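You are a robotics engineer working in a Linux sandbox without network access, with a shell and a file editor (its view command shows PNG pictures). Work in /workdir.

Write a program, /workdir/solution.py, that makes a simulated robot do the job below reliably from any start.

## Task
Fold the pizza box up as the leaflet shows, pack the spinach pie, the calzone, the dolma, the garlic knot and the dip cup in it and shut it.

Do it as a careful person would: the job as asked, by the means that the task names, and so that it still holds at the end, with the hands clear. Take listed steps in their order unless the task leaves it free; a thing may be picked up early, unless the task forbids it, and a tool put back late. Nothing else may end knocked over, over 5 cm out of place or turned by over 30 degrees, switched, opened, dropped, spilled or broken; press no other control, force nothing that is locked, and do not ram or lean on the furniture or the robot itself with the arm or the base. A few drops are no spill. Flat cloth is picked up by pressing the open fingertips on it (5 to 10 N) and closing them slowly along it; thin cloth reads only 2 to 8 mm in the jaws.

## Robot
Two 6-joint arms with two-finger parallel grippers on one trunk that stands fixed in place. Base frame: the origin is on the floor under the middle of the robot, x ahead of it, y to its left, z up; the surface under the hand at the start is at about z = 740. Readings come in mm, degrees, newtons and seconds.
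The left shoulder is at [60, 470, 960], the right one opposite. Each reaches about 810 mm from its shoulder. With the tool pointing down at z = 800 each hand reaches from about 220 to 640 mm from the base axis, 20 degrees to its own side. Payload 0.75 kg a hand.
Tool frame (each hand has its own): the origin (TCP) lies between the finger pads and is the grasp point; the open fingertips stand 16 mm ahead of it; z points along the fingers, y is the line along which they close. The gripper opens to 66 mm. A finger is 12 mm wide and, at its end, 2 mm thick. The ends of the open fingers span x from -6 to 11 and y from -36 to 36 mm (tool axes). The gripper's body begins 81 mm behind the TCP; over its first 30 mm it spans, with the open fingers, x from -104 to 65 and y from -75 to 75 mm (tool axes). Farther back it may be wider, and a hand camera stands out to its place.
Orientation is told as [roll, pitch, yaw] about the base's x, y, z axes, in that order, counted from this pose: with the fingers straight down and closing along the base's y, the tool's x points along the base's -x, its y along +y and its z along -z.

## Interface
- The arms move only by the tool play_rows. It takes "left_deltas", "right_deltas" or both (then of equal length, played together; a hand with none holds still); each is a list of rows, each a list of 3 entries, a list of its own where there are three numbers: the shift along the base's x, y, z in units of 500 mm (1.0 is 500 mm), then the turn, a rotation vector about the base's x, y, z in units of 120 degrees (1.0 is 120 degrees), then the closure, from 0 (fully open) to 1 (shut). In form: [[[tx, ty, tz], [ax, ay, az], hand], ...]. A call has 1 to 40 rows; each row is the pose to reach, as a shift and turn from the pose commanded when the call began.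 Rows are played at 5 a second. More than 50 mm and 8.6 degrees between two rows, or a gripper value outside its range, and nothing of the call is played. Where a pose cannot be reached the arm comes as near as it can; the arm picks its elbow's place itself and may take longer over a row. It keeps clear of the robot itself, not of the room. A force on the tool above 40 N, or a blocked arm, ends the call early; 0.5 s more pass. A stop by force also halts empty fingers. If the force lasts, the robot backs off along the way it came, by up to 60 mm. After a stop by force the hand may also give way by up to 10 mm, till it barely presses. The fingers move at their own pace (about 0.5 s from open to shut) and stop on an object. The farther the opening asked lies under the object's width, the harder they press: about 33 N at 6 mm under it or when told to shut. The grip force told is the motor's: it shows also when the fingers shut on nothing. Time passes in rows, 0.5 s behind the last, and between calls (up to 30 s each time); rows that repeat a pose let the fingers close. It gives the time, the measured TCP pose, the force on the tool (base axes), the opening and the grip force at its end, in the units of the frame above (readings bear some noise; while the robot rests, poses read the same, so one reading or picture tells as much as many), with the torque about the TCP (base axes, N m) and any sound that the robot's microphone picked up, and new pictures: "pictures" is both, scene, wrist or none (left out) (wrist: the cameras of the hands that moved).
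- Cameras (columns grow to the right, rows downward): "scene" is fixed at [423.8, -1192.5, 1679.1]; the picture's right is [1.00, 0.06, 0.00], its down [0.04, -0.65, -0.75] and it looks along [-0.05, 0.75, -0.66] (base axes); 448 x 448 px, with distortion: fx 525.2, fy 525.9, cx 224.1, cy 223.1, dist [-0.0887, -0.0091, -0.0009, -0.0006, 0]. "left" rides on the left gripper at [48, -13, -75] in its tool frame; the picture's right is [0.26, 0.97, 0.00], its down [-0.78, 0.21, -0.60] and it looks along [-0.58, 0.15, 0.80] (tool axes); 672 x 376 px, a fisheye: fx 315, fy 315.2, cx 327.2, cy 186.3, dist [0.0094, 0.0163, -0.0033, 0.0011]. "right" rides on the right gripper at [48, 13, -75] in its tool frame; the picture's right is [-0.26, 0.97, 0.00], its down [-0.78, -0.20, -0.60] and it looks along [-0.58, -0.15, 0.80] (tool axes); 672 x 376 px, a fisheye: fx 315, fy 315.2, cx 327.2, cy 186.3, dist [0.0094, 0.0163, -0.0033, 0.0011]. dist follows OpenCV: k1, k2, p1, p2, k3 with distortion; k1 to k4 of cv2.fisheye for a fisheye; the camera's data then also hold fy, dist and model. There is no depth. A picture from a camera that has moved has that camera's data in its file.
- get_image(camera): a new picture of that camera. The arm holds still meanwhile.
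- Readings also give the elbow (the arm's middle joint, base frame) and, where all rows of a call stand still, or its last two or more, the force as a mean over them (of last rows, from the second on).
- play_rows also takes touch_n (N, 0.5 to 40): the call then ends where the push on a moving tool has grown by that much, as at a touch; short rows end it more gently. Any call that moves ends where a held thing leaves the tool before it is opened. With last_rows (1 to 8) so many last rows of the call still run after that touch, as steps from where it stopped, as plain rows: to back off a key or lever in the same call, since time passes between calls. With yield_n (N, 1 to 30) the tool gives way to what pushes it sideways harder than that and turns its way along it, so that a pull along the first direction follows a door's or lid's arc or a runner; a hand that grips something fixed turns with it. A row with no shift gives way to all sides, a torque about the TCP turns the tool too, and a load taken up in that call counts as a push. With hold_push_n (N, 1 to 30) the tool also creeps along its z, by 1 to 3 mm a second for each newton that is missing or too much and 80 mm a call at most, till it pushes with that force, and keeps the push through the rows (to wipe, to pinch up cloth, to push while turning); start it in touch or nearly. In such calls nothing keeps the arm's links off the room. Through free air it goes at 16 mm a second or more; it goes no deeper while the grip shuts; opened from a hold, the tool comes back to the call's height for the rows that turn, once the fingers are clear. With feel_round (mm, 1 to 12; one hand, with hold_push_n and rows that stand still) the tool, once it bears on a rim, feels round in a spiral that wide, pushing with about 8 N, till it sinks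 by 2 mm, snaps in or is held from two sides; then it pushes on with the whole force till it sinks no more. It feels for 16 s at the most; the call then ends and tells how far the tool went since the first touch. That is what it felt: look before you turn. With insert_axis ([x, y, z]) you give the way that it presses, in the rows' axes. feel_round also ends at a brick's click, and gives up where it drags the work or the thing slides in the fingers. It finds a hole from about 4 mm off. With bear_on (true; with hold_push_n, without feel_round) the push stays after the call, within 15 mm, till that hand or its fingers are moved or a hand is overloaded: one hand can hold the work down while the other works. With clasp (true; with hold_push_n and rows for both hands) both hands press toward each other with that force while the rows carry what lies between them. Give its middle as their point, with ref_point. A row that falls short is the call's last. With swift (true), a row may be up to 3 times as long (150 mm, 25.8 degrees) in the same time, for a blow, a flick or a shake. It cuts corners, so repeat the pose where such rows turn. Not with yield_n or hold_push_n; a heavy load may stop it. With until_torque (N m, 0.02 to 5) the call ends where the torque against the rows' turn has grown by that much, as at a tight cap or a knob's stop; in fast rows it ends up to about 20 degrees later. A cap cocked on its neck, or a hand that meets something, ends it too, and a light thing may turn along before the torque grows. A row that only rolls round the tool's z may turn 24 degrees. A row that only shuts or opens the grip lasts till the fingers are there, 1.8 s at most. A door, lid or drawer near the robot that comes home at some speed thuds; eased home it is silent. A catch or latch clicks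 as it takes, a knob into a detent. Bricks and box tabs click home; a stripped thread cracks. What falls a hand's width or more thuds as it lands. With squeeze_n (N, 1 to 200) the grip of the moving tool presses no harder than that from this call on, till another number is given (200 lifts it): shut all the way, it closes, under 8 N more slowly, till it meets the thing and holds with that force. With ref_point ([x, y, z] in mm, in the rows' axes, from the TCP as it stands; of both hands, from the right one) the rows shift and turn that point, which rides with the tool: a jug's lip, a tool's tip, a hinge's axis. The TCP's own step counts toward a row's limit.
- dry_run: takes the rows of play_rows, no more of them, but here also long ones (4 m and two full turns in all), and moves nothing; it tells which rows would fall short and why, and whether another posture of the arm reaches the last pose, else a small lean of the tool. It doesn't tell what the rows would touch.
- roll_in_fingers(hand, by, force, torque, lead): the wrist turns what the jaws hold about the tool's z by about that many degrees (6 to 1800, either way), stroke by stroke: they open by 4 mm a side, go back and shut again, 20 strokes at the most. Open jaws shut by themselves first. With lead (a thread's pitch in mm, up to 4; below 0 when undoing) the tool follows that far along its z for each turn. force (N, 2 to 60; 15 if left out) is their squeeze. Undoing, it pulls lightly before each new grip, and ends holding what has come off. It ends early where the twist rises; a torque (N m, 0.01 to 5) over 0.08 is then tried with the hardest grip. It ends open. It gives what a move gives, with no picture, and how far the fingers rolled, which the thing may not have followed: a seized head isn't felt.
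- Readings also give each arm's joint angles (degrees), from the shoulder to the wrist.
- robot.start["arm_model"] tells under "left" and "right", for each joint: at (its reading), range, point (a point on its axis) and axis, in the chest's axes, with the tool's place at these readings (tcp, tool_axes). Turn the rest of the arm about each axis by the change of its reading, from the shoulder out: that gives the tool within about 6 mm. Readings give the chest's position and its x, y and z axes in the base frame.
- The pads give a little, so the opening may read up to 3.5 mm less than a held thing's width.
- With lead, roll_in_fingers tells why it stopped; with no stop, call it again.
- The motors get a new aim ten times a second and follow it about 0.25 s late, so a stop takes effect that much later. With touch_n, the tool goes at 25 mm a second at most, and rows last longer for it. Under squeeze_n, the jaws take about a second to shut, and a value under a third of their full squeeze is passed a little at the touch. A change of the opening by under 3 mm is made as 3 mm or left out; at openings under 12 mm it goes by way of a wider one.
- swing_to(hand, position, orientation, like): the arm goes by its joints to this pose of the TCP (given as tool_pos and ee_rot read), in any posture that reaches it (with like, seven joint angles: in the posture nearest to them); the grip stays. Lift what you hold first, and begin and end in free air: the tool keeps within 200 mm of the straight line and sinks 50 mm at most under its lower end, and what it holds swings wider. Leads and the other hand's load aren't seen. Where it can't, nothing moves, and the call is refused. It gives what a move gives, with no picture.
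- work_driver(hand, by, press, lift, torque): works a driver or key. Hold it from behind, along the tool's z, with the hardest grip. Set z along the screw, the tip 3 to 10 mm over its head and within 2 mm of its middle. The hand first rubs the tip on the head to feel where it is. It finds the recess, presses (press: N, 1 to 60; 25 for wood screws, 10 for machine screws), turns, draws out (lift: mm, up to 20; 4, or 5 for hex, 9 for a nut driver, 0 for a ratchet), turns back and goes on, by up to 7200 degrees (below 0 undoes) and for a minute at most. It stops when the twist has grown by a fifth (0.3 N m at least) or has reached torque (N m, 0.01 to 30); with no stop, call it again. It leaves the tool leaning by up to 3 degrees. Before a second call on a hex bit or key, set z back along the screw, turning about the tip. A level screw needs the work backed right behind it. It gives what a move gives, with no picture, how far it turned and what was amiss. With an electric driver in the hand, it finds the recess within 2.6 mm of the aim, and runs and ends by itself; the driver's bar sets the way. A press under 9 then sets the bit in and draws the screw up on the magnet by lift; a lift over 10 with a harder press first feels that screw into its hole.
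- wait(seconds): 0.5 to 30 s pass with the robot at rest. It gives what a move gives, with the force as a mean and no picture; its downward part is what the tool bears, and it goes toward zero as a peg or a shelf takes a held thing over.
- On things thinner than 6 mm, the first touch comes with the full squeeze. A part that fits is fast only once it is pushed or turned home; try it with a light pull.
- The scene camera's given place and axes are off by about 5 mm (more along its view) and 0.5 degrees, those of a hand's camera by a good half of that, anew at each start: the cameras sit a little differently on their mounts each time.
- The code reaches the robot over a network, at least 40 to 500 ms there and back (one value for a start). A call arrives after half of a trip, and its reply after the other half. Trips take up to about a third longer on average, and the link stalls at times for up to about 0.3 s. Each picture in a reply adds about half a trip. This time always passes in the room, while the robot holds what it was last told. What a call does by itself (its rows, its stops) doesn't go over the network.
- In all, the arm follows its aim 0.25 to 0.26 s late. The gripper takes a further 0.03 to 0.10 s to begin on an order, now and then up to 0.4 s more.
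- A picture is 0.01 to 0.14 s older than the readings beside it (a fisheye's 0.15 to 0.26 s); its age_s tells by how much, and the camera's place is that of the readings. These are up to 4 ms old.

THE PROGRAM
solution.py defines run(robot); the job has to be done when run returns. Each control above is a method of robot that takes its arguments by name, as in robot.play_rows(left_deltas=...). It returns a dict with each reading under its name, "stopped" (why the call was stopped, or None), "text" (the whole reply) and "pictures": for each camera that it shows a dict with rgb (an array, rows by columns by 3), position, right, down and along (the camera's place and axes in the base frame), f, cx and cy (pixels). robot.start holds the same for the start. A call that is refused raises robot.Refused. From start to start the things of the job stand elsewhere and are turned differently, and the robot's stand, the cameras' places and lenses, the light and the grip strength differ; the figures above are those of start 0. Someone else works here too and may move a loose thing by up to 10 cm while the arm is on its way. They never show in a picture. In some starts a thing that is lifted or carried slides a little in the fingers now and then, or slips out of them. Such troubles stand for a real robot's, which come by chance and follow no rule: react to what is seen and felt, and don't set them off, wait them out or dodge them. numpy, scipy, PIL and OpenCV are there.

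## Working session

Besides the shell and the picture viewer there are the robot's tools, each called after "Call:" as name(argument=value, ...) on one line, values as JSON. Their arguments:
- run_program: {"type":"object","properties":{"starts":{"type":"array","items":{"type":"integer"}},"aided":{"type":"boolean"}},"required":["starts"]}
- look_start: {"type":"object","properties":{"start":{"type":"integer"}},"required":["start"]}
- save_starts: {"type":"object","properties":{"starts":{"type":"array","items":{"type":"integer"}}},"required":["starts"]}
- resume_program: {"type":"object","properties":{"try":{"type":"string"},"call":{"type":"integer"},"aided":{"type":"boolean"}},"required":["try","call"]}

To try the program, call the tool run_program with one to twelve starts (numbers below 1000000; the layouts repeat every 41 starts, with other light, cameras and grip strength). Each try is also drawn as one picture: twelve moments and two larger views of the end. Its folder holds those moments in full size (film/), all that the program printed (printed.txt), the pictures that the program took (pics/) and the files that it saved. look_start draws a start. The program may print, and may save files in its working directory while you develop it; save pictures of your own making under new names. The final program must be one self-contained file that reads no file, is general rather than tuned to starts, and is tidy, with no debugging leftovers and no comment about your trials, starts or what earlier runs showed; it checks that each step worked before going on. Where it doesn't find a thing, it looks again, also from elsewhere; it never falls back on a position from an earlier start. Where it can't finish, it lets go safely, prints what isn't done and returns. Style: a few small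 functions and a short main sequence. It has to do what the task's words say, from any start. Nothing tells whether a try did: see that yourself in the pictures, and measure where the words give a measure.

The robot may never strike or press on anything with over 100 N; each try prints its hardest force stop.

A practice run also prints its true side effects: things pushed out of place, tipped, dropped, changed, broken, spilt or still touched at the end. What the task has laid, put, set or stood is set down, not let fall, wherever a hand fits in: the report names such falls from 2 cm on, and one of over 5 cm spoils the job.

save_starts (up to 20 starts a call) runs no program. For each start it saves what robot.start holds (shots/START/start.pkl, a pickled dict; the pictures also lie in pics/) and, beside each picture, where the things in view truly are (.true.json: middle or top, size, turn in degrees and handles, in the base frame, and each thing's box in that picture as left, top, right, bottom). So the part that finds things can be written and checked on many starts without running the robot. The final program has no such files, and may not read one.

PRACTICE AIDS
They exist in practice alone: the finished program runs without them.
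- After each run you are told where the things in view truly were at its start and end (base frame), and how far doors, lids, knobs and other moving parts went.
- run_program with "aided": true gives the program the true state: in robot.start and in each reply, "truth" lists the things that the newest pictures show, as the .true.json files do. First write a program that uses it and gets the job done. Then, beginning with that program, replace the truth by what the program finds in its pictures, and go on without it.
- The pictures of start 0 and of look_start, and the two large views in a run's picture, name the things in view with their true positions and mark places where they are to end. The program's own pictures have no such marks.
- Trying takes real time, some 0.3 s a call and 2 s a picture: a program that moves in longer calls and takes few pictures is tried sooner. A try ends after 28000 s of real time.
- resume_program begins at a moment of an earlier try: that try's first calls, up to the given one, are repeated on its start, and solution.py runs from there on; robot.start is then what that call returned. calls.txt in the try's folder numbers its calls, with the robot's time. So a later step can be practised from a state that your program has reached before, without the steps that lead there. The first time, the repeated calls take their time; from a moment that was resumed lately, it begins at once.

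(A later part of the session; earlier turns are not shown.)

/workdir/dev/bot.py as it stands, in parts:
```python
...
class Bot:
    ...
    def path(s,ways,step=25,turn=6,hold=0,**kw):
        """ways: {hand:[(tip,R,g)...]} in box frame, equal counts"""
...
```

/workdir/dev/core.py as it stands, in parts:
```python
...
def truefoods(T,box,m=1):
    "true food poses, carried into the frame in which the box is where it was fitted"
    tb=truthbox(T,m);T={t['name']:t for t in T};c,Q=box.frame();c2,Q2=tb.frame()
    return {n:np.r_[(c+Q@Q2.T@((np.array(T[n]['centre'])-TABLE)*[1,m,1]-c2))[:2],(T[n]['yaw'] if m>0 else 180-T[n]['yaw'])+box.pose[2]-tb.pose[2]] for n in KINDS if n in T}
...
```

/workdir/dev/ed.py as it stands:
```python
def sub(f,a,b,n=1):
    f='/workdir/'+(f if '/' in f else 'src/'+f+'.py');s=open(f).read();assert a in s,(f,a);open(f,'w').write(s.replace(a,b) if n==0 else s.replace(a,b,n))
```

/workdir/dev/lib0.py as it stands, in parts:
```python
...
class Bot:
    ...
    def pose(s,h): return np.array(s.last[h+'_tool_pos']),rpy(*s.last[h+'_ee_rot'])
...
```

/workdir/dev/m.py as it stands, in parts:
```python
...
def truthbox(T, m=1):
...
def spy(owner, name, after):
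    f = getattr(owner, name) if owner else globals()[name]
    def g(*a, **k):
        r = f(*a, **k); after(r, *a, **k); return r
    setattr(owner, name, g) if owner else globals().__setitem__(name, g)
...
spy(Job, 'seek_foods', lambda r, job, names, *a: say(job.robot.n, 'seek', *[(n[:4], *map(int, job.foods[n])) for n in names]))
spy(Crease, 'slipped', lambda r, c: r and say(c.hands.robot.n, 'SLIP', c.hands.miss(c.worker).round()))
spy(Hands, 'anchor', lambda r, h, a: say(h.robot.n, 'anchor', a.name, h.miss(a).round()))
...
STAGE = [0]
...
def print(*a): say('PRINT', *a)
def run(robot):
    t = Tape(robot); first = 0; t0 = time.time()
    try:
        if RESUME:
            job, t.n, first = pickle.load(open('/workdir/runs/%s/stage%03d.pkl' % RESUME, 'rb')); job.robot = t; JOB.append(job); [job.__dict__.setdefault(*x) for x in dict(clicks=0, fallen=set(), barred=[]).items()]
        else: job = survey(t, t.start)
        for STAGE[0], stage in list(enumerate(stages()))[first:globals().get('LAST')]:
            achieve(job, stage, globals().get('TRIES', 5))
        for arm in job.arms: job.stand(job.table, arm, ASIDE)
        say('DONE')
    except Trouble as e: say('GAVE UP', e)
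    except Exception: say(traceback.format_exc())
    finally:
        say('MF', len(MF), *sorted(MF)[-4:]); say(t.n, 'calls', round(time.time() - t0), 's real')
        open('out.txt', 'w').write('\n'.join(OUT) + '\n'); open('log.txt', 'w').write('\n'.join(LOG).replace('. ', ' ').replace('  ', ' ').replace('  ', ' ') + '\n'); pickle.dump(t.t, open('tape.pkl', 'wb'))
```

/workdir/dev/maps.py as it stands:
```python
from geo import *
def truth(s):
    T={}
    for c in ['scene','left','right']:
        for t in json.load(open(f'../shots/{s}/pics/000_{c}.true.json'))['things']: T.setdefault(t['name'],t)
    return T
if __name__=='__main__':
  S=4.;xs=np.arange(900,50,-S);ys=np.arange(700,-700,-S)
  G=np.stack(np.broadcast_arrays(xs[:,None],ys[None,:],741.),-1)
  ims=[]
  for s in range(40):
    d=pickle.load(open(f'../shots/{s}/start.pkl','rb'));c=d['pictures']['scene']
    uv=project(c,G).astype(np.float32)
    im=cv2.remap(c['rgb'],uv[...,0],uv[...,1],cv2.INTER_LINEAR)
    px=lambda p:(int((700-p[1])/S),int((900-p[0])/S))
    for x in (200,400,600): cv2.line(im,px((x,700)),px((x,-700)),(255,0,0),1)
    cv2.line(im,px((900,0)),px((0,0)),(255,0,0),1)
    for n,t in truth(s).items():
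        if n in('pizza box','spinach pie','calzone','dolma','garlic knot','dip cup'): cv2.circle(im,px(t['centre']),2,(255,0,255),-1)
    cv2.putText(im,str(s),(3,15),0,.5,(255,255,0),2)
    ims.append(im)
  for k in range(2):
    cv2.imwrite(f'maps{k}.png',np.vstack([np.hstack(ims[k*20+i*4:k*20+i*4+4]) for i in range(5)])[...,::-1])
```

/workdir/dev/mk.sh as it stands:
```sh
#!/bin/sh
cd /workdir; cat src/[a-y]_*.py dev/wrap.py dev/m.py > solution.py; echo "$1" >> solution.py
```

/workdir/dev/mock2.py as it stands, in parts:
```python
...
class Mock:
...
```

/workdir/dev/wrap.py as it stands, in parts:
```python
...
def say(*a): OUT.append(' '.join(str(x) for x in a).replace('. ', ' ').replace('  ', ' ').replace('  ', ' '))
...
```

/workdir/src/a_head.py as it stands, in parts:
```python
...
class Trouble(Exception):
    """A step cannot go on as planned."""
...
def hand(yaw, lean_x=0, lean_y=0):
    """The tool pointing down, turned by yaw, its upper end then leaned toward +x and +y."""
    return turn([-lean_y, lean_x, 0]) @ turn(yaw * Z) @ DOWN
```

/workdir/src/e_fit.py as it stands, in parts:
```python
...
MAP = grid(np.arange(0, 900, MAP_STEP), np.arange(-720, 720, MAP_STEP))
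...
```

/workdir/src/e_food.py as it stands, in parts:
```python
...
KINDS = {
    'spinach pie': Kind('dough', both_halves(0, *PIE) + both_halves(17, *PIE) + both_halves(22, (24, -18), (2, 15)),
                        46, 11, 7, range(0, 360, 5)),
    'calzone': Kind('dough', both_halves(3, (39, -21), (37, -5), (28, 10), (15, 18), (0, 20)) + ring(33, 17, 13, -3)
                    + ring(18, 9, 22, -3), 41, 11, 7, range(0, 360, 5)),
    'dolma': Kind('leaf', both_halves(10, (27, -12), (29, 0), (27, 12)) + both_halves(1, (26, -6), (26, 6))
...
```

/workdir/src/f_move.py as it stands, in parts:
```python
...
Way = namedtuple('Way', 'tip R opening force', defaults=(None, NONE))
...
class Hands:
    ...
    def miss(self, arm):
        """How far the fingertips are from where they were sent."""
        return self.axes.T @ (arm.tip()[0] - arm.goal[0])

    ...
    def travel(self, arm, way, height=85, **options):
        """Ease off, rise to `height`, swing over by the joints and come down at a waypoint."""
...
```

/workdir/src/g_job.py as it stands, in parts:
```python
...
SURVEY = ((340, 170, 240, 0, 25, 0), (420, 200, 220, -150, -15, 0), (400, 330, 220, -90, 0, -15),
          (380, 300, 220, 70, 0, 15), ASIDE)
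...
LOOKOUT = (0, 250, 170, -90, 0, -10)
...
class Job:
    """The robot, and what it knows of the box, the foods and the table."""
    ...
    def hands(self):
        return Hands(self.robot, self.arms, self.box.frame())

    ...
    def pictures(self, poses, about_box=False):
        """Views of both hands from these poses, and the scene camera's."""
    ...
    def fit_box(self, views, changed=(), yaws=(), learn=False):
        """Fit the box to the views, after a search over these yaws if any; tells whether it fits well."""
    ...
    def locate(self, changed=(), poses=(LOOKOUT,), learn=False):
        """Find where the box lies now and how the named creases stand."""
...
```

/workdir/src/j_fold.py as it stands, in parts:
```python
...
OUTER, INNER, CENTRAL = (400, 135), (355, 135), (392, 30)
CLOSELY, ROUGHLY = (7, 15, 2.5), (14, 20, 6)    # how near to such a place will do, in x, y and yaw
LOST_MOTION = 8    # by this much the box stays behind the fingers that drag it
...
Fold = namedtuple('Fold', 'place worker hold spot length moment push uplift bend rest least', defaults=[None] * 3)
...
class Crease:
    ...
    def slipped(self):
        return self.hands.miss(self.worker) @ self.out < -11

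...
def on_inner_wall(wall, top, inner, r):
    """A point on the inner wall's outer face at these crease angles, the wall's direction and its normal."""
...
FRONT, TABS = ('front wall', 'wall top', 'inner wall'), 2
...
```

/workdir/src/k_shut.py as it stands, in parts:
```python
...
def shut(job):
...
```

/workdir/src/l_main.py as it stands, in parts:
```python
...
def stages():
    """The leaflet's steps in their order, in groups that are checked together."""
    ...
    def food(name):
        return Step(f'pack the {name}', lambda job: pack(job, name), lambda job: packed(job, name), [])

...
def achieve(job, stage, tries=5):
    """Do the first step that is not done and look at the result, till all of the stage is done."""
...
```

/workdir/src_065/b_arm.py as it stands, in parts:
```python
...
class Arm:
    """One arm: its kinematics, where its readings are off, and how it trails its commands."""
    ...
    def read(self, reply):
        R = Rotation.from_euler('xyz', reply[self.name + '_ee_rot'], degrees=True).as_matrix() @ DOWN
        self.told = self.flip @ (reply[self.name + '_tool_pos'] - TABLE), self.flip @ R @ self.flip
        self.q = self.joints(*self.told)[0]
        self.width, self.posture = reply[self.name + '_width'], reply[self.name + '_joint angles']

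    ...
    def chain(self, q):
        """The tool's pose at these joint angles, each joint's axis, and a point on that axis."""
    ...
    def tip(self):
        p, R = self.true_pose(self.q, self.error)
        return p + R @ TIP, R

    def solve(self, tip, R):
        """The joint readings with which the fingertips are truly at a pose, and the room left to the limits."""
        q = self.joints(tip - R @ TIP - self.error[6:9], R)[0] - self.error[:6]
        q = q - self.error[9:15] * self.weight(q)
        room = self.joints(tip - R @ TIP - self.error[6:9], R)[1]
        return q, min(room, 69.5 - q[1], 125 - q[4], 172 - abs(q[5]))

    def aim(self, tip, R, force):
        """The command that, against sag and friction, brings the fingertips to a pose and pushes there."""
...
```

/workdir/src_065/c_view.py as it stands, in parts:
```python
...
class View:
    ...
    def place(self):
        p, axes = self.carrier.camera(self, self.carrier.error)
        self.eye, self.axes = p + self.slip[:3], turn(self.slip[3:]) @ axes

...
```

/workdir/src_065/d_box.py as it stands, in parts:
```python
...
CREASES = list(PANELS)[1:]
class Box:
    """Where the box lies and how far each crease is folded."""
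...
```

```bash
cd /workdir; cat dev/mock.py dev/mock2.py; python3 - <<'P'
import sys; sys.path.insert(0,'dev')
from ed import sub
sub('j_fold','''# Where the box's floor is brought to, so that the arms reach the work.
OUTER, INNER, CENTRAL = (400, 135), (355, 135), (392, 30)
''','''# Where the middle of the box is brought to, so that the arms reach the work: x, y, and how far at least from the
# table's near edge, as a fingertip has to stand on the table beside the panel that it lifts.
OUTER, OUTER_FOR_LID, INNER, CENTRAL = (400, 135, 160), (400, 135, 146), (355, 135, 50), (392, 30, 50)
''')
sub('j_fold','''def come_down(''','''def pose_at(job, place):
    return np.array([max(place[0], job.edge + place[2]), place[1], 0])


def come_down(''')
sub('j_fold',"np.linspace(job.box.pose, [*place, 0], 9)","np.linspace(job.box.pose, pose_at(job, place), 9)")
sub('j_fold',"abs(job.box.pose - [*place, 0])","abs(job.box.pose - pose_at(job, place))")
sub('j_fold',"'near wing': Fold(OUTER,","'near wing': Fold(OUTER_FOR_LID,")
sub('i_food',"np.linspace(job.box.pose, [*OUTER, 0], 12)","np.linspace(job.box.pose, pose_at(job, OUTER), 12)")
sub('g_job',"self.box, self.foods, self.ground = Box(), {}, None","self.box, self.foods, self.ground, self.edge = Box(), {}, None, 0")
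sub('g_job','''np.ones((11, 11))) > 0
''','''np.ones((11, 11))) > 0
        self.edge = np.median(MAP[self.ground.argmax(0), 0, 0][abs(MAP[0, :, 1]) < 450])
''')
sub('g_job',"Note where the table top is free to be seen, or lies under the blank or a food.","Note where the table top is free to be seen, or lies under the blank or a food, and where its near edge is.")
sub('j_fold',"hand(yaw, 0, lean), 22, opening)","hand(yaw, 0, lean), 20, opening)")
sub('j_fold','''    def slipped(self):
        return self.hands.miss(self.worker) @ self.out < -11
''','''    def slipped(self, by=20):
        return self.hands.miss(self.worker) @ self.out < -by
''')
sub('j_fold',"        if not self.slipped():\n            self.root","        if not self.slipped(11):\n            self.root")
sub('j_fold','''        if job.box.angle['front wall'] < 30:
''','''        if on_inner_wall(*(job.box.angle[name] for name in FRONT), 46)[0][2] < 12:
''')
P
grep -n "if on_inner_wall" -A6 src/j_fold.py
```

```text
import sys,runpy,pickle,numpy as np
sys.path.insert(0,'/workdir/dev')
from geo import *
from scipy.spatial import cKDTree
def boxpts(x,y,z,s=10):
    g=np.stack(np.meshgrid(*[np.linspace(a,b,max(2,int(abs(b-a)/s)+1)) for a,b in(x,y,z)]),-1).reshape(-1,3)
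    return g[((g==g.min(0))|(g==g.max(0))).any(1)]
BODY=np.vstack([boxpts((-28,28),(-75,75),(-111,-81)),boxpts((-104,70),(-30,30),(-125,-81)),boxpts((40,70),(-30,30),(-81,-65)),boxpts((-30,30),(-30,30),(-200,-111))])
def handpts(p,R,w):
    f=[[x*(1+k/60)+2.5,s*(w/2+y*min(2+k*.47,22)),16-k] for k in range(0,97,6) for x in(-6,0,6) for y in(0,1) for s in(1,-1)]
    return p+np.vstack([BODY,f])@R.T
class Mock:
    mock=True
    class Refused(Exception): pass
    def __init__(s):
        s.P={'left':(np.array([337.2,101.2,974.5]),rpy(0,0,0),0),'right':(np.array([315.9,-156.9,1071.1]),rpy(0,0,0),0)};s.n=0;s.t=0;s.start=s.rep()
    def rep(s):
        r={'stopped':None,'text':'','pictures':{},'time':s.t}
        for h,(p,R,g) in s.P.items(): r.update({h+'_tool_pos':p,h+'_ee_rot':torpy(R),h+'_width':66*(1-g),h+'_wrist_force':[0,0,0]})
        return r
    def swing_to(s,hand,position,orientation): s.n+=1;s.P[hand]=(np.array(position),rpy(*orientation),s.P[hand][2]);return s.rep()
    def wait(s,seconds): s.n+=1;s.t+=seconds;return s.rep()
    def get_image(s,camera): s.n+=1;return s.rep()
    def play_rows(s,**k):
        s.n+=1;P0=dict(s.P);rows={h:k[h+'_deltas'] for h in s.P if h+'_deltas' in k};warn={}
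        def W(k,v):warn[k]=min(warn.get(k,1e9),round(float(v)))
        for i in range(len(next(iter(rows.values())))):
            s.t+=.2
            for h in rows:
                t,a,g=rows[h][i];p=P0[h][0]+500*np.array(t);R=Rot.from_rotvec(120*np.array(a),degrees=True).as_matrix()@P0[h][1]
                if np.linalg.norm(p-s.P[h][0])>50 or np.degrees(Rot.from_matrix(R@s.P[h][1].T).magnitude())>8.6: W('STEP '+h,i)
                s.P[h]=(p,R,g);sp=ik(h,p,R)[1]
                if sp<10: W('reach '+h,sp)
            X={h:handpts(p,R,66*(1-g)) for h,(p,R,g) in s.P.items()}
            d=cKDTree(X['left']).query(X['right'])[0].min()
            if d<20: W('hands',d)
            for h in rows:
                x=X[h];m=x[:,2]<835
                if m.any() and x[m,0].min()<190: W('platform '+h,x[m,0].min()-178)
                if x[:len(BODY),2].min()<800: W('low body '+h,x[:len(BODY),2].min()-740)
        if warn: print('call',s.n,warn)
        return s.rep()
if __name__=='__main__':
    import os;os.chdir('/tmp');m=Mock();runpy.run_path('/workdir/solution.py')['run'](m)
    print([l for l in open('out.txt') if 'BAD' in l],m.n,'calls',round(m.t),'s')
from core import *
from scipy.spatial import cKDTree
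def boxpts(x,y,z,s=10):
    g=np.stack(np.meshgrid(*[np.linspace(a,b,max(2,int(abs(b-a)/s)+1)) for a,b in(x,y,z)]),-1).reshape(-1,3)
    return g[((g==g.min(0))|(g==g.max(0))).any(1)]
BODY=np.vstack([boxpts((-28,28),(-75,75),(-111,-81)),boxpts((-104,70),(-30,30),(-125,-81)),boxpts((40,70),(-30,30),(-81,-65)),boxpts((-30,30),(-30,30),(-200,-111))])
def handpts(p,R,w):
    f=[[x*(1+k/60)+2.5,s*(w/2+y*min(2+k*.47,22)),16-k] for k in range(0,97,6) for x in(-6,0,6) for y in(0,1) for s in(1,-1)]
    return p+np.vstack([BODY,f])@R.T
def rpy(r): return Rotation.from_euler('xyz',r,degrees=True).as_matrix()@DOWN
class Mock:
    class Refused(Exception): pass
    def __init__(s,k=0,quiet=False):
        s.st=st=pickle.load(open(f'/workdir/shots/{k}/start.pkl','rb'));s.tag='';s.quiet=quiet
        s.P={h:(np.array(st[h+'_tool_pos']),rpy(st[h+'_ee_rot']),0) for h in('left','right')};s.n=0;s.t=0;s.start=s.rep()
    def rep(s):
        r={'stopped':None,'text':'','pictures':s.st['pictures'],'time':s.t,'heard':'click'}
        for h,(p,R,g) in s.P.items(): r.update({h+'_tool_pos':p,h+'_ee_rot':Rotation.from_matrix(R@DOWN).as_euler('xyz',degrees=True),h+'_width':66*(1-g) if g<1 else getattr(s,"w",2.3),h+"_joint angles":[0]*7})
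        return r
    def wait(s,seconds): s.n+=1;s.t+=seconds;return s.rep()
    def swing_to(s,hand,position,orientation,like): s.n+=1;s.P[hand]=(np.array(position),rpy(orientation),s.P[hand][2]);return s.rep()
    def get_image(s,camera): s.n+=1;return s.rep()
    def play_rows(s,**k):
        s.n+=1;P0=dict(s.P);rows={h:k[h+'_deltas'] for h in s.P if h+'_deltas' in k};warn={};s.t+=.5
        def W(k,v):warn[k]=min(warn.get(k,1e9),round(float(v)))
        for i in range(len(next(iter(rows.values())))):
            s.t+=.2
            for h in rows:
                t,a,g=rows[h][i];p=P0[h][0]+500*np.array(t);R=turn(120*np.array(a))@P0[h][1]
                if np.linalg.norm(p-s.P[h][0])>50 or np.linalg.norm(rotvec(R@s.P[h][1].T))>8.6 or not 0<=g<=1: W('STEP '+h,i)
                s.P[h]=(p,R,g)
            Xs={h:handpts(p,R,66*(1-g)) for h,(p,R,g) in s.P.items()}
            d=cKDTree(Xs['left']).query(Xs['right'],distance_upper_bound=50)[0].min()
            if d<20: W('hands',d)
            for h in rows:
                x=Xs[h];m=x[:,2]<835
                if m.any() and x[m,0].min()<188: W('platform '+h,x[m,0].min()-178)
                if x[:len(BODY),2].min()<795: W('low body '+h,x[:len(BODY),2].min()-740)
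                m=(x[:,2]<1010)&(x[:,1]<135)&(x[:,1]>-430)
                if m.any() and (e:=(528+.36*(x[m,2]-740)-x[m,0]).min())<5: W('leaflet '+h,e)
        if warn and not s.quiet: print(s.tag,'call',s.n,warn)
        return s.rep()
if __name__=='__main__':
    import os,runpy;os.chdir('/tmp')
    for k in map(int,sys.argv[1:]):
        m=Mock(k);runpy.run_path('/workdir/solution.py')['run'](m);print(k,m.n,'calls',round(m.t),'s')
322:        if on_inner_wall(*(job.box.angle[name] for name in FRONT), 46)[0][2] < 12:
323-            creases.raise_edge()
324-        else:
325-            hands.travel(job.front, Way([0, 180, 54], hand(0, 0, 8), 58))
326-        job.box.angle.update(dict.fromkeys(FRONT, 90))
327-        roll_front(hands, job.front)
328-        lock_front(hands, job.front)
```

```bash
cd /workdir; python3 - <<'P'
import sys; sys.path.insert(0,'dev')
from ed import sub
sub('j_fold',"hands.travel(job.front, Way([0, 180, 54], hand(0, 0, 8), 58))","hands.travel(job.front, Way([0, 215, 40], hand(0, 0, 32), 0))")
P
cat > dev/dry.py <<'P'
from mock2 import *
import mock2,os
from maps import truth
def setup(k,edge=176,quiet=False):
    m=Mock(k,quiet);m.w=8.5;T=list(truth(k).values());mir=1 if abs(truthbox(T).pose[2])<90 else -1
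    job=Job(m,m.start,mir);job.box=truthbox(T,mir);job.box.angle=dict.fromkeys(CREASES,0.);job.foods=truefoods(T,job.box,mir)
    for n in('garlic knot','dip cup'):
        if n in job.foods: job.foods[n][2]=0
    job.edge=edge
    job.ground=(MAP[...,0]>edge)&(abs(MAP[...,1])<600)&~((MAP[...,0]>600+max(edge-220,0))&(mir*MAP[...,1]<100)&(mir*MAP[...,1]>-330))&(MAP[...,0]<850)
    G=Job.fit_box.__globals__;G['View']=lambda *a:None;Job.fit_box=lambda *a,**k:True;Job.confirm_box=lambda j:None;G['is_gone']=lambda *a:False
    G['examine']=lambda name,v,b,kn,spot,r:(spot,1);G['attempt']=G['_a'];G['print']=lambda *a:__builtins__.print(m.tag,*a) if hasattr(__builtins__,'print') else __builtins__['print'](m.tag,*a)
    c0=G.setdefault('carry0',G['carry']);log=[]
    def carry(job,name,plan):
        m.w=KINDS[name].width;r=c0(job,name,plan);m.w=8.5;log.append(f"{name[:4]}:{'FK'[plan.arm.side<0]}{np.degrees(np.arccos(-plan.pick.R[2,2])):.0f}/{plan.cost:.0f}"+('' if r else '!'));return r
    G['carry']=carry
    return m,job,log
import builtins; print=builtins.print
def dry(k,edge=176,quiet=False):
    m,job,log=setup(k,edge,quiet)
    if len(job.foods)<5: print(k,'only',list(job.foods));return
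    job.pictures(SURVEY);t=time.time()
    for i,s in enumerate(sum(stages(),[])):
        m.tag=f'{k} {s.what}'
        try: achieve(job,[s],2)
        except Trouble as e: print(m.tag,'GAVE UP',e);break
    print(k,m.n,'calls',round(m.t),'s',round(time.time()-t),'cpu',*log)
if __name__=='__main__':
    for k in sys.argv[2:]: dry(int(k),int(sys.argv[1]))
P
cd dev; python3 dry.py 176 0; python3 dry.py 280 2 11; python3 dry.py 300 11
```

```text
Traceback (most recent call last):
  File "/workdir/dev/dry.py", line 29, in <module>
    for k in sys.argv[2:]: dry(int(k),int(sys.argv[1]))
                           ~~~^^^^^^^^^^^^^^^^^^^^^^^^^
  File "/workdir/dev/dry.py", line 20, in dry
    m,job,log=setup(k,edge,quiet)
              ~~~~~^^^^^^^^^^^^^^
  File "/workdir/dev/dry.py", line 12, in setup
    G['examine']=lambda name,v,b,kn,spot,r:(spot,1);G['attempt']=G['_a'];G['print']=lambda *a:__builtins__.print(m.tag,*a) if hasattr(__builtins__,'print') else __builtins__['print'](m.tag,*a)
                                                                 ~^^^^^^
KeyError: '_a'
Traceback (most recent call last):
  File "/workdir/dev/dry.py", line 29, in <module>
    for k in sys.argv[2:]: dry(int(k),int(sys.argv[1]))
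                           ~~~^^^^^^^^^^^^^^^^^^^^^^^^^
  File "/workdir/dev/dry.py", line 20, in dry
    m,job,log=setup(k,edge,quiet)
              ~~~~~^^^^^^^^^^^^^^
  File "/workdir/dev/dry.py", line 12, in setup
    G['examine']=lambda name,v,b,kn,spot,r:(spot,1);G['attempt']=G['_a'];G['print']=lambda *a:__builtins__.print(m.tag,*a) if hasattr(__builtins__,'print') else __builtins__['print'](m.tag,*a)
                                                                 ~^^^^^^
KeyError: '_a'
Traceback (most recent call last):
  File "/workdir/dev/dry.py", line 29, in <module>
    for k in sys.argv[2:]: dry(int(k),int(sys.argv[1]))
                           ~~~^^^^^^^^^^^^^^^^^^^^^^^^^
  File "/workdir/dev/dry.py", line 20, in dry
    m,job,log=setup(k,edge,quiet)
              ~~~~~^^^^^^^^^^^^^^
  File "/workdir/dev/dry.py", line 12, in setup
    G['examine']=lambda name,v,b,kn,spot,r:(spot,1);G['attempt']=G['_a'];G['print']=lambda *a:__builtins__.print(m.tag,*a) if hasattr(__builtins__,'print') else __builtins__['print'](m.tag,*a)
                                                                 ~^^^^^^
KeyError: '_a'
```

```bash
cd /workdir/dev; sed -i "s/;G\['attempt'\]=G\['_a'\];G\['print'\].*$//" dry.py; python3 dry.py 176 0; python3 dry.py 280 2 11; python3 dry.py 300 11
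```

```text
0 bring the blank within reach call 44 {'leaflet left': -17}
0 bring the blank within reach call 45 {'leaflet left': -33}
0 bring the blank within reach call 46 {'leaflet left': -45}
0 bring the blank within reach call 47 {'leaflet left': -35}
0 bring the blank within reach call 48 {'leaflet left': -26}
0 bring the blank within reach call 49 {'leaflet left': -24}
0 fold the near side up call 95 {'low body right': 4}
0 fold the near side up call 97 {'low body right': 4}
0 fold the near side up call 98 {'low body right': 4}
0 fold the near side up call 99 {'low body right': -1, 'hands': 2}
0 fold the near side up call 100 {'hands': 3, 'low body right': 0}
0 fold the near side up call 102 {'low body right': 4}
0 fold the near side up call 103 {'low body right': 4}
0 fold the near side up call 104 {'low body right': -1, 'hands': 2}
0 fold the near side up call 105 {'hands': 3, 'low body right': 0}
0 fold the near side up call 107 {'low body right': 4}
0 fold the near side up call 108 {'low body right': 4}
0 fold the near side up call 109 {'low body right': -1, 'hands': 2}
0 fold the near side up call 110 {'hands': 3, 'low body right': 0}
fold the near side up: the finger slips off the edge
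0 fold the near side up call 112 {'low body right': 9}
0 fold the near side up call 113 {'hands': 14}
0 fold the near side up call 120 {'low body right': 4}
0 fold the near side up call 122 {'low body right': 4}
0 fold the near side up call 123 {'low body right': 4}
0 fold the near side up call 124 {'low body right': -1, 'hands': 2}
0 fold the near side up call 125 {'hands': 3, 'low body right': 0}
0 fold the near side up call 127 {'low body right': 4}
0 fold the near side up call 128 {'low body right': 4}
0 fold the near side up call 129 {'low body right': -1, 'hands': 2}
0 fold the near side up call 130 {'hands': 3, 'low body right': 0}
0 fold the near side up call 132 {'low body right': 4}
0 fold the near side up call 133 {'low body right': 4}
0 fold the near side up call 134 {'low body right': -1, 'hands': 2}
0 fold the near side up call 135 {'hands': 3, 'low body right': 0}
fold the near side up: the finger slips off the edge
0 fold the near side up call 137 {'low body right': 9}
0 fold the near side up call 138 {'hands': 14}
0 fold the near side up GAVE UP could not fold the near side up in 2 tries
0 142 calls 306 s 6 cpu calz:F0/28 spin:F0/40 dip :F0/48
2 bring the blank within reach call 31 {'leaflet right': -49}
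2 bring the blank within reach call 32 {'leaflet right': -63}
2 bring the blank within reach call 33 {'leaflet right': -75}
2 bring the blank within reach call 34 {'leaflet right': -75}
2 bring the blank within reach call 35 {'leaflet right': -68}
2 bring the blank within reach call 36 {'leaflet right': -38}
2 bring the blank within reach call 37 {'leaflet right': -13}
2 bring the blank within reach call 38 {'leaflet right': -22}
2 bring the blank within reach call 39 {'leaflet right': -22}
2 bring the blank within reach call 40 {'leaflet right': -15}
2 bring the blank within reach call 92 {'leaflet right': -30}
2 bring the blank within reach call 93 {'leaflet right': -7}
2 bring the blank within reach call 101 {'leaflet left': -16}
2 fold the near side up call 109 {'low body left': 38}
2 fold the near side up call 110 {'low body left': -19}
2 fold the near side up call 112 {'low body left': -19}
2 fold the near side up call 113 {'low body left': -19}
2 fold the near side up call 114 {'hands': 2, 'low body left': -23}
2 fold the near side up call 115 {'hands': 10, 'low body left': -23}
2 fold the near side up call 117 {'low body left': -19}
2 fold the near side up call 118 {'low body left': -19}
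2 fold the near side up call 119 {'hands': 2, 'low body left': -23}
2 fold the near side up call 120 {'hands': 10, 'low body left': -23}
2 fold the near side up call 122 {'low body left': -19}
2 fold the near side up call 123 {'low body left': -19}
2 fold the near side up call 124 {'hands': 2, 'low body left': -23}
2 fold the near side up call 125 {'hands': 10, 'low body left': -23}
fold the near side up: the finger slips off the edge
2 fold the near side up call 127 {'low body left': -14}
2 fold the near side up call 134 {'low body left': 38}
2 fold the near side up call 135 {'low body left': -19}
2 fold the near side up call 137 {'low body left': -19}
2 fold the near side up call 138 {'low body left': -19}
2 fold the near side up call 139 {'hands': 2, 'low body left': -23}
2 fold the near side up call 140 {'hands': 10, 'low body left': -23}
2 fold the near side up call 142 {'low body left': -19}
2 fold the near side up call 143 {'low body left': -19}
2 fold the near side up call 144 {'hands': 2, 'low body left': -23}
2 fold the near side up call 145 {'hands': 10, 'low body left': -23}
2 fold the near side up call 147 {'low body left': -19}
2 fold the near side up call 148 {'low body left': -19}
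2 fold the near side up call 149 {'hands': 2, 'low body left': -23}
2 fold the near side up call 150 {'hands': 10, 'low body left': -23}
fold the near side up: the finger slips off the edge
2 fold the near side up call 152 {'low body left': -14}
2 fold the near side up GAVE UP could not fold the near side up in 2 tries
2 157 calls 319 s 6 cpu dolm:F0/24 garl:F0/34 spin:K0/24 dip :K0/34
11 bring the blank within reach call 47 {'leaflet right': -14}
11 bring the blank within reach call 48 {'leaflet right': -21}
11 bring the blank within reach call 49 {'leaflet right': -10}
11 bring the blank within reach call 72 {'leaflet right': -47}
11 bring the blank within reach call 73 {'leaflet right': -29}
11 fold the near side up call 81 {'low body right': 20}
11 fold the near side up call 82 {'low body right': -39, 'leaflet right': 1}
11 fold the near side up call 84 {'low body right': -39, 'leaflet right': 1}
11 fold the near side up call 85 {'low body right': -39, 'leaflet right': 1}
11 fold the near side up call 86 {'low body right': -43, 'hands': 3}
11 fold the near side up call 87 {'hands': 4, 'low body right': -42, 'leaflet right': 1}
11 fold the near side up call 89 {'low body right': -39, 'leaflet right': 1}
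11 fold the near side up call 90 {'low body right': -39, 'leaflet right': 1}
11 fold the near side up call 91 {'low body right': -43, 'hands': 3}
11 fold the near side up call 92 {'hands': 4, 'low body right': -42, 'leaflet right': 1}
11 fold the near side up call 94 {'low body right': -39, 'leaflet right': 1}
11 fold the near side up call 95 {'low body right': -39, 'leaflet right': 1}
11 fold the near side up call 96 {'low body right': -43, 'hands': 3}
11 fold the near side up call 97 {'hands': 4, 'low body right': -42, 'leaflet right': 1}
fold the near side up: the finger slips off the edge
11 fold the near side up call 99 {'low body right': -33, 'leaflet right': 1}
11 fold the near side up call 107 {'low body right': 20}
11 fold the near side up call 108 {'low body right': -39, 'leaflet right': 1}
11 fold the near side up call 110 {'low body right': -39, 'leaflet right': 1}
11 fold the near side up call 111 {'low body right': -39, 'leaflet right': 1}
11 fold the near side up call 112 {'low body right': -43, 'hands': 3}
11 fold the near side up call 113 {'hands': 4, 'low body right': -42, 'leaflet right': 1}
11 fold the near side up call 115 {'low body right': -39, 'leaflet right': 1}
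11 fold the near side up call 116 {'low body right': -39, 'leaflet right': 1}
11 fold the near side up call 117 {'low body right': -43, 'hands': 3}
11 fold the near side up call 118 {'hands': 4, 'low body right': -42, 'leaflet right': 1}
11 fold the near side up call 120 {'low body right': -39, 'leaflet right': 1}
11 fold the near side up call 121 {'low body right': -39, 'leaflet right': 1}
11 fold the near side up call 122 {'low body right': -43, 'hands': 3}
11 fold the near side up call 123 {'hands': 4, 'low body right': -42, 'leaflet right': 1}
fold the near side up: the finger slips off the edge
11 fold the near side up call 125 {'low body right': -33, 'leaflet right': 1}
11 fold the near side up GAVE UP could not fold the near side up in 2 tries
11 130 calls 288 s 5 cpu spin:F0/28 calz:F0/41Traceback (most recent call last):
  File "/workdir/dev/dry.py", line 29, in <module>
    for k in sys.argv[2:]: dry(int(k),int(sys.argv[1]))
                           ~~~^^^^^^^^^^^^^^^^^^^^^^^^^
  File "/workdir/dev/dry.py", line 25, in dry
    try: achieve(job,[s],2)
         ~~~~~~~^^^^^^^^^^^
  File "<string>", line 1605, in achieve
  File "<string>", line 1587, in attempt
  File "<string>", line 1579, in measure_arms
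  File "<string>", line 1209, in bring
  File "<string>", line 1118, in clear_table
  File "<string>", line 1118, in <genexpr>
  File "<string>", line 1087, in set_aside
  File "<string>", line 1082, in move_food
  File "<string>", line 844, in seek_foods
  File "<string>", line 552, in find_foods
  File "<string>", line 503, in evidence
AttributeError: 'NoneType' object has no attribute 'food'
```

```bash
cd /workdir/dev; python3 - <<'P'
s=open('dry.py').read()
s=s.replace("    c0=G.setdefault","""    def aim(arm,tip,R,force):
        q,room=arm.solve(tip,R)
        if room<0: raise Trouble(f'the {arm.name} arm does not reach {tip.round()}')
        return arm.chain(q)[:2]
    Arm.aim=aim;Arm.sag=lambda a,q:0*q;Job.seek_foods=lambda *a:None
    c0=G.setdefault""")
s=s.replace("        except Trouble as e: print(m.tag,'GAVE UP',e);break\n","        except Trouble as e: print(m.tag,'GAVE UP',e);break\n        if m.warn: print(m.tag,m.warn);m.warn={}\n")
s=s.replace("quiet=False","quiet=True")
open('dry.py','w').write(s)
s=open('mock2.py').read()
s=s.replace("s.quiet=quiet","s.quiet=quiet;s.warn={}").replace("        if warn and not s.quiet","        for k,v in warn.items(): s.warn[k]=min(v,s.warn.get(k,1e9))\n        if warn and not s.quiet")
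open('mock2.py','w').write(s)
P
python3 dry.py 176 0; python3 dry.py 280 2 11; python3 dry.py 300 11
```

```text
0 bring the blank within reach {'leaflet left': -43}
0 fold the near side up {'low body right': 33, 'hands': 17}
0 fold the far side up {'low body right': 35, 'leaflet left': 0, 'hands': 15}
0 fold the near back ear in {'low body right': 35, 'hands': 3}
0 fold the far back ear in {'low body right': 35}
0 fold the near front ear in {'low body right': 35, 'hands': 2}
0 fold the far front ear in {'low body right': 35}
0 roll the front wall in {'low body right': 47, 'low body left': 43, 'hands': 18}
0 fold the far wing up {'hands': 5, 'low body left': 35}
0 fold the flap up {'hands': 1, 'low body left': 44}
0 fold the near wing up {'hands': 3, 'low body left': 32}
0 pack the garlic knot {'leaflet right': -35}
0 shut the lid {'low body left': 36, 'low body right': 13, 'platform left': -5}
0 412 calls 1227 s 10 cpu calz:F0/28 spin:F0/40 dip :F0/48 dolm:K0/4 dip :F0/0 garl:K0/0 spin:F0/3 calz:F0/3
2 bring the blank within reach {'leaflet right': -75, 'leaflet left': -17}
2 fold the near side up {'low body left': 12, 'hands': 18}
2 fold the far side up {'low body left': 35, 'leaflet right': -7, 'hands': 15}
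2 fold the near back ear in {'low body left': 35, 'hands': 3}
2 fold the far back ear in {'low body left': 35}
2 fold the near front ear in {'low body left': 35, 'hands': 2}
2 fold the far front ear in {'low body left': 35}
2 roll the front wall in {'low body left': 47, 'low body right': 43, 'hands': 18}
2 fold the far wing up {'hands': 5, 'low body right': 35}
2 fold the flap up {'hands': 1, 'low body right': 44}
2 fold the near wing up {'hands': 0, 'low body right': 25}
2 pack the dip cup {'hands': 10}
2 pack the garlic knot {'leaflet right': -22}
2 shut the lid {'low body right': 36, 'low body left': 13, 'platform right': -5}
2 423 calls 1234 s 17 cpu dolm:F0/24 garl:F0/34 spin:K0/24 dip :K0/34 dolm:F0/3 dip :K10/8 garl:F0/3 spin:K0/11 calz:K0/10
11 bring the blank within reach {'leaflet right': -30}
11 fold the near side up {'low body right': 12, 'hands': 18}
11 fold the far side up {'low body right': 35, 'leaflet left': 0, 'hands': 15}
11 fold the near back ear in {'low body right': 35, 'hands': 3}
11 fold the far back ear in {'low body right': 35}
11 fold the near front ear in {'low body right': 35, 'hands': 2}
11 fold the far front ear in {'low body right': 35}
11 roll the front wall in {'low body right': 47, 'low body left': 43, 'hands': 18}
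11 fold the far wing up {'low body left': 35, 'hands': 5}
11 fold the flap up {'low body left': 44, 'hands': 2}
11 fold the near wing up {'low body left': 25, 'hands': 2}
11 pack the dolma GAVE UP could not pack the dolma in 2 tries
11 1476 calls 2683 s 61 cpu
11 bring the blank within reach {'leaflet right': -48}
11 fold the near side up {'low body right': -6, 'leaflet right': 5, 'hands': 6}
11 fold the far side up {'low body right': 35, 'leaflet left': 0, 'hands': 15}
11 fold the near back ear in {'low body right': 35, 'hands': 3}
11 fold the far back ear in {'low body right': 35}
11 fold the near front ear in {'low body right': 35, 'hands': 2}
11 fold the far front ear in {'low body right': 35}
11 roll the front wall in {'low body right': 47, 'low body left': 43, 'hands': 18}
11 fold the far wing up {'hands': 5, 'low body left': 35}
11 fold the flap up {'hands': 1, 'low body left': 44}
11 fold the near wing up {'hands': 2, 'low body left': 12}
11 pack the dolma {'leaflet right': -164}
11 pack the dip cup {'leaflet left': -40}
11 shut the lid {'low body left': 36, 'low body right': 13, 'platform left': -5}
11 399 calls 1197 s 17 cpu spin:F0/28 calz:F0/41 dolm:K20/16 dip :F0/0 garl:K0/9 spin:F0/22 calz:F0/3
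```

```bash
cd /workdir; python3 - <<'P'
import sys; sys.path.insert(0,'dev')
from ed import sub
sub('j_fold','''# Where the middle of the box is brought to, so that the arms reach the work: x, y, and how far at least from the
# table's near edge, as a fingertip has to stand on the table beside the panel that it lifts.
OUTER, OUTER_FOR_LID, INNER, CENTRAL = (400, 135, 160), (400, 135, 146), (355, 135, 50), (392, 30, 50)
''','''# Where the middle of the box is brought to, so that the arms reach the work. It stays `apron` from the table's near
# edge, as a fingertip has to stand beside the panel that it lifts; further out, it goes `toward` the arm that holds it.
Place = namedtuple('Place', 'x y apron toward', defaults=(50, 0))
OUTER, OUTER_FOR_LID, INNER, CENTRAL = Place(400, 135, 160, -1), Place(400, 135, 146, 1), Place(355, 135), Place(392, 30)
''')
sub('j_fold',"    return np.array([max(place[0], job.edge + place[2]), place[1], 0])","    shift = max(job.edge + place.apron - place.x, 0)\n    return np.array([place.x + shift, place.y + shift * place.toward, 0])")
sub('dev/dry.py',"G=Job.fit_box.__globals__","G=Job.locate.__globals__")
P
cd dev; python3 dry.py 280 11 | grep -v ear.in;  python3 dry.py 300 2 | grep 'near'
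cat > sh1.py <<'P'
from dry import *
for k in (0,2):
  bad=[]
  for dx,dy,da in product((-14,14),(-20,20),(-6,6)):
    m,job,log=setup(k);job.foods={};job.box.pose=np.array([392.+dx,30+dy,da]);job.box.angle.update(dict.fromkeys(CREASES[:3],90),flap=68)
    for n in CREASES[6:]: job.box.angle[n]=90
    job.pictures(SURVEY);job.pictures([LOOKOUT],True);job.locate.__globals__['bring']=lambda *a:None;m.warn={}
    try: shut(job);print(k,dx,dy,da,m.warn)
    except Trouble as e: print(k,dx,dy,da,e)
P
python3 sh1.py
```

```text
11 bring the blank within reach {'leaflet right': -30}
11 fold the near side up {'low body right': 35, 'hands': 15}
11 fold the far side up {'low body right': 35, 'leaflet left': 0, 'hands': 15}
11 roll the front wall in {'low body right': 47, 'low body left': 43, 'hands': 18}
11 fold the far wing up {'hands': 5, 'low body left': 35}
11 fold the flap up {'hands': 1, 'low body left': 44}
11 fold the near wing up {'hands': 3, 'low body left': 32}
11 pack the dolma {'leaflet right': -147, 'low body right': 41}
11 pack the dip cup {'leaflet left': -40}
11 shut the lid {'low body left': 36, 'low body right': 13, 'platform left': -5}
11 399 calls 1190 s 14 cpu spin:F0/28 calz:F0/40 dolm:K30/40 dip :F0/0 garl:K0/9 spin:F0/5 calz:F0/3
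2 fold the near side up {'low body left': 35, 'leaflet left': -6, 'hands': 15}
2 fold the near back ear in {'low body left': 35, 'hands': 3}
2 fold the near front ear in {'low body left': 35, 'hands': 2}
2 fold the near wing up {'hands': 3, 'low body right': 32, 'leaflet right': 5}
0 -14 -20 -6 {'low body left': 36, 'low body right': 13, 'platform left': -11}
0 -14 -20 6 {'platform left': -37, 'low body left': 36, 'low body right': 13}
0 -14 20 -6 {'low body left': 36, 'low body right': 13, 'platform left': -11}
0 -14 20 6 {'platform left': -37, 'low body left': 36, 'low body right': 13}
0 14 -20 -6 {'low body left': 36, 'low body right': 13}
0 14 -20 6 {'low body left': 36, 'leaflet right': -10, 'low body right': 13, 'platform left': -9}
0 14 20 -6 {'low body left': 36, 'low body right': 13}
0 14 20 6 {'low body left': 36, 'leaflet right': -11, 'low body right': 13, 'platform left': -9}
2 -14 -20 -6 {'low body right': 36, 'low body left': 13, 'platform right': -11}
2 -14 -20 6 {'platform right': -37, 'low body right': 36, 'low body left': 13}
2 -14 20 -6 {'low body right': 36, 'low body left': 13, 'platform right': -11}
2 -14 20 6 {'platform right': -37, 'low body right': 36, 'low body left': 13}
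2 14 -20 -6 {'low body right': 36, 'low body left': 13}
2 14 -20 6 {'low body right': 36, 'low body left': 13, 'platform right': -9}
2 14 20 -6 {'low body right': 36, 'low body left': 13}
2 14 20 6 {'low body right': 36, 'low body left': 13, 'platform right': -9}
```

```bash
cd /workdir; python3 - <<'P'
import sys; sys.path.insert(0,'dev')
from ed import sub
sub('j_fold','Place(392, 30)','Place(396, 30)')
sub('j_fold','(14, 20, 6)','(9, 20, 3.5)')
sub('dev/m.py',"spy(Crease, 'slipped', lambda r, c:","spy(Crease, 'slipped', lambda r, c, *a:")
sub('dev/m.py',"        for STAGE[0], stage in","        say('edge', job.edge)\n        for STAGE[0], stage in")
sub('dev/m.py',"dict(clicks=0,","dict(edge=176, clicks=0,")
P
sh dev/mk.sh ""
```

```text
(no output)
```

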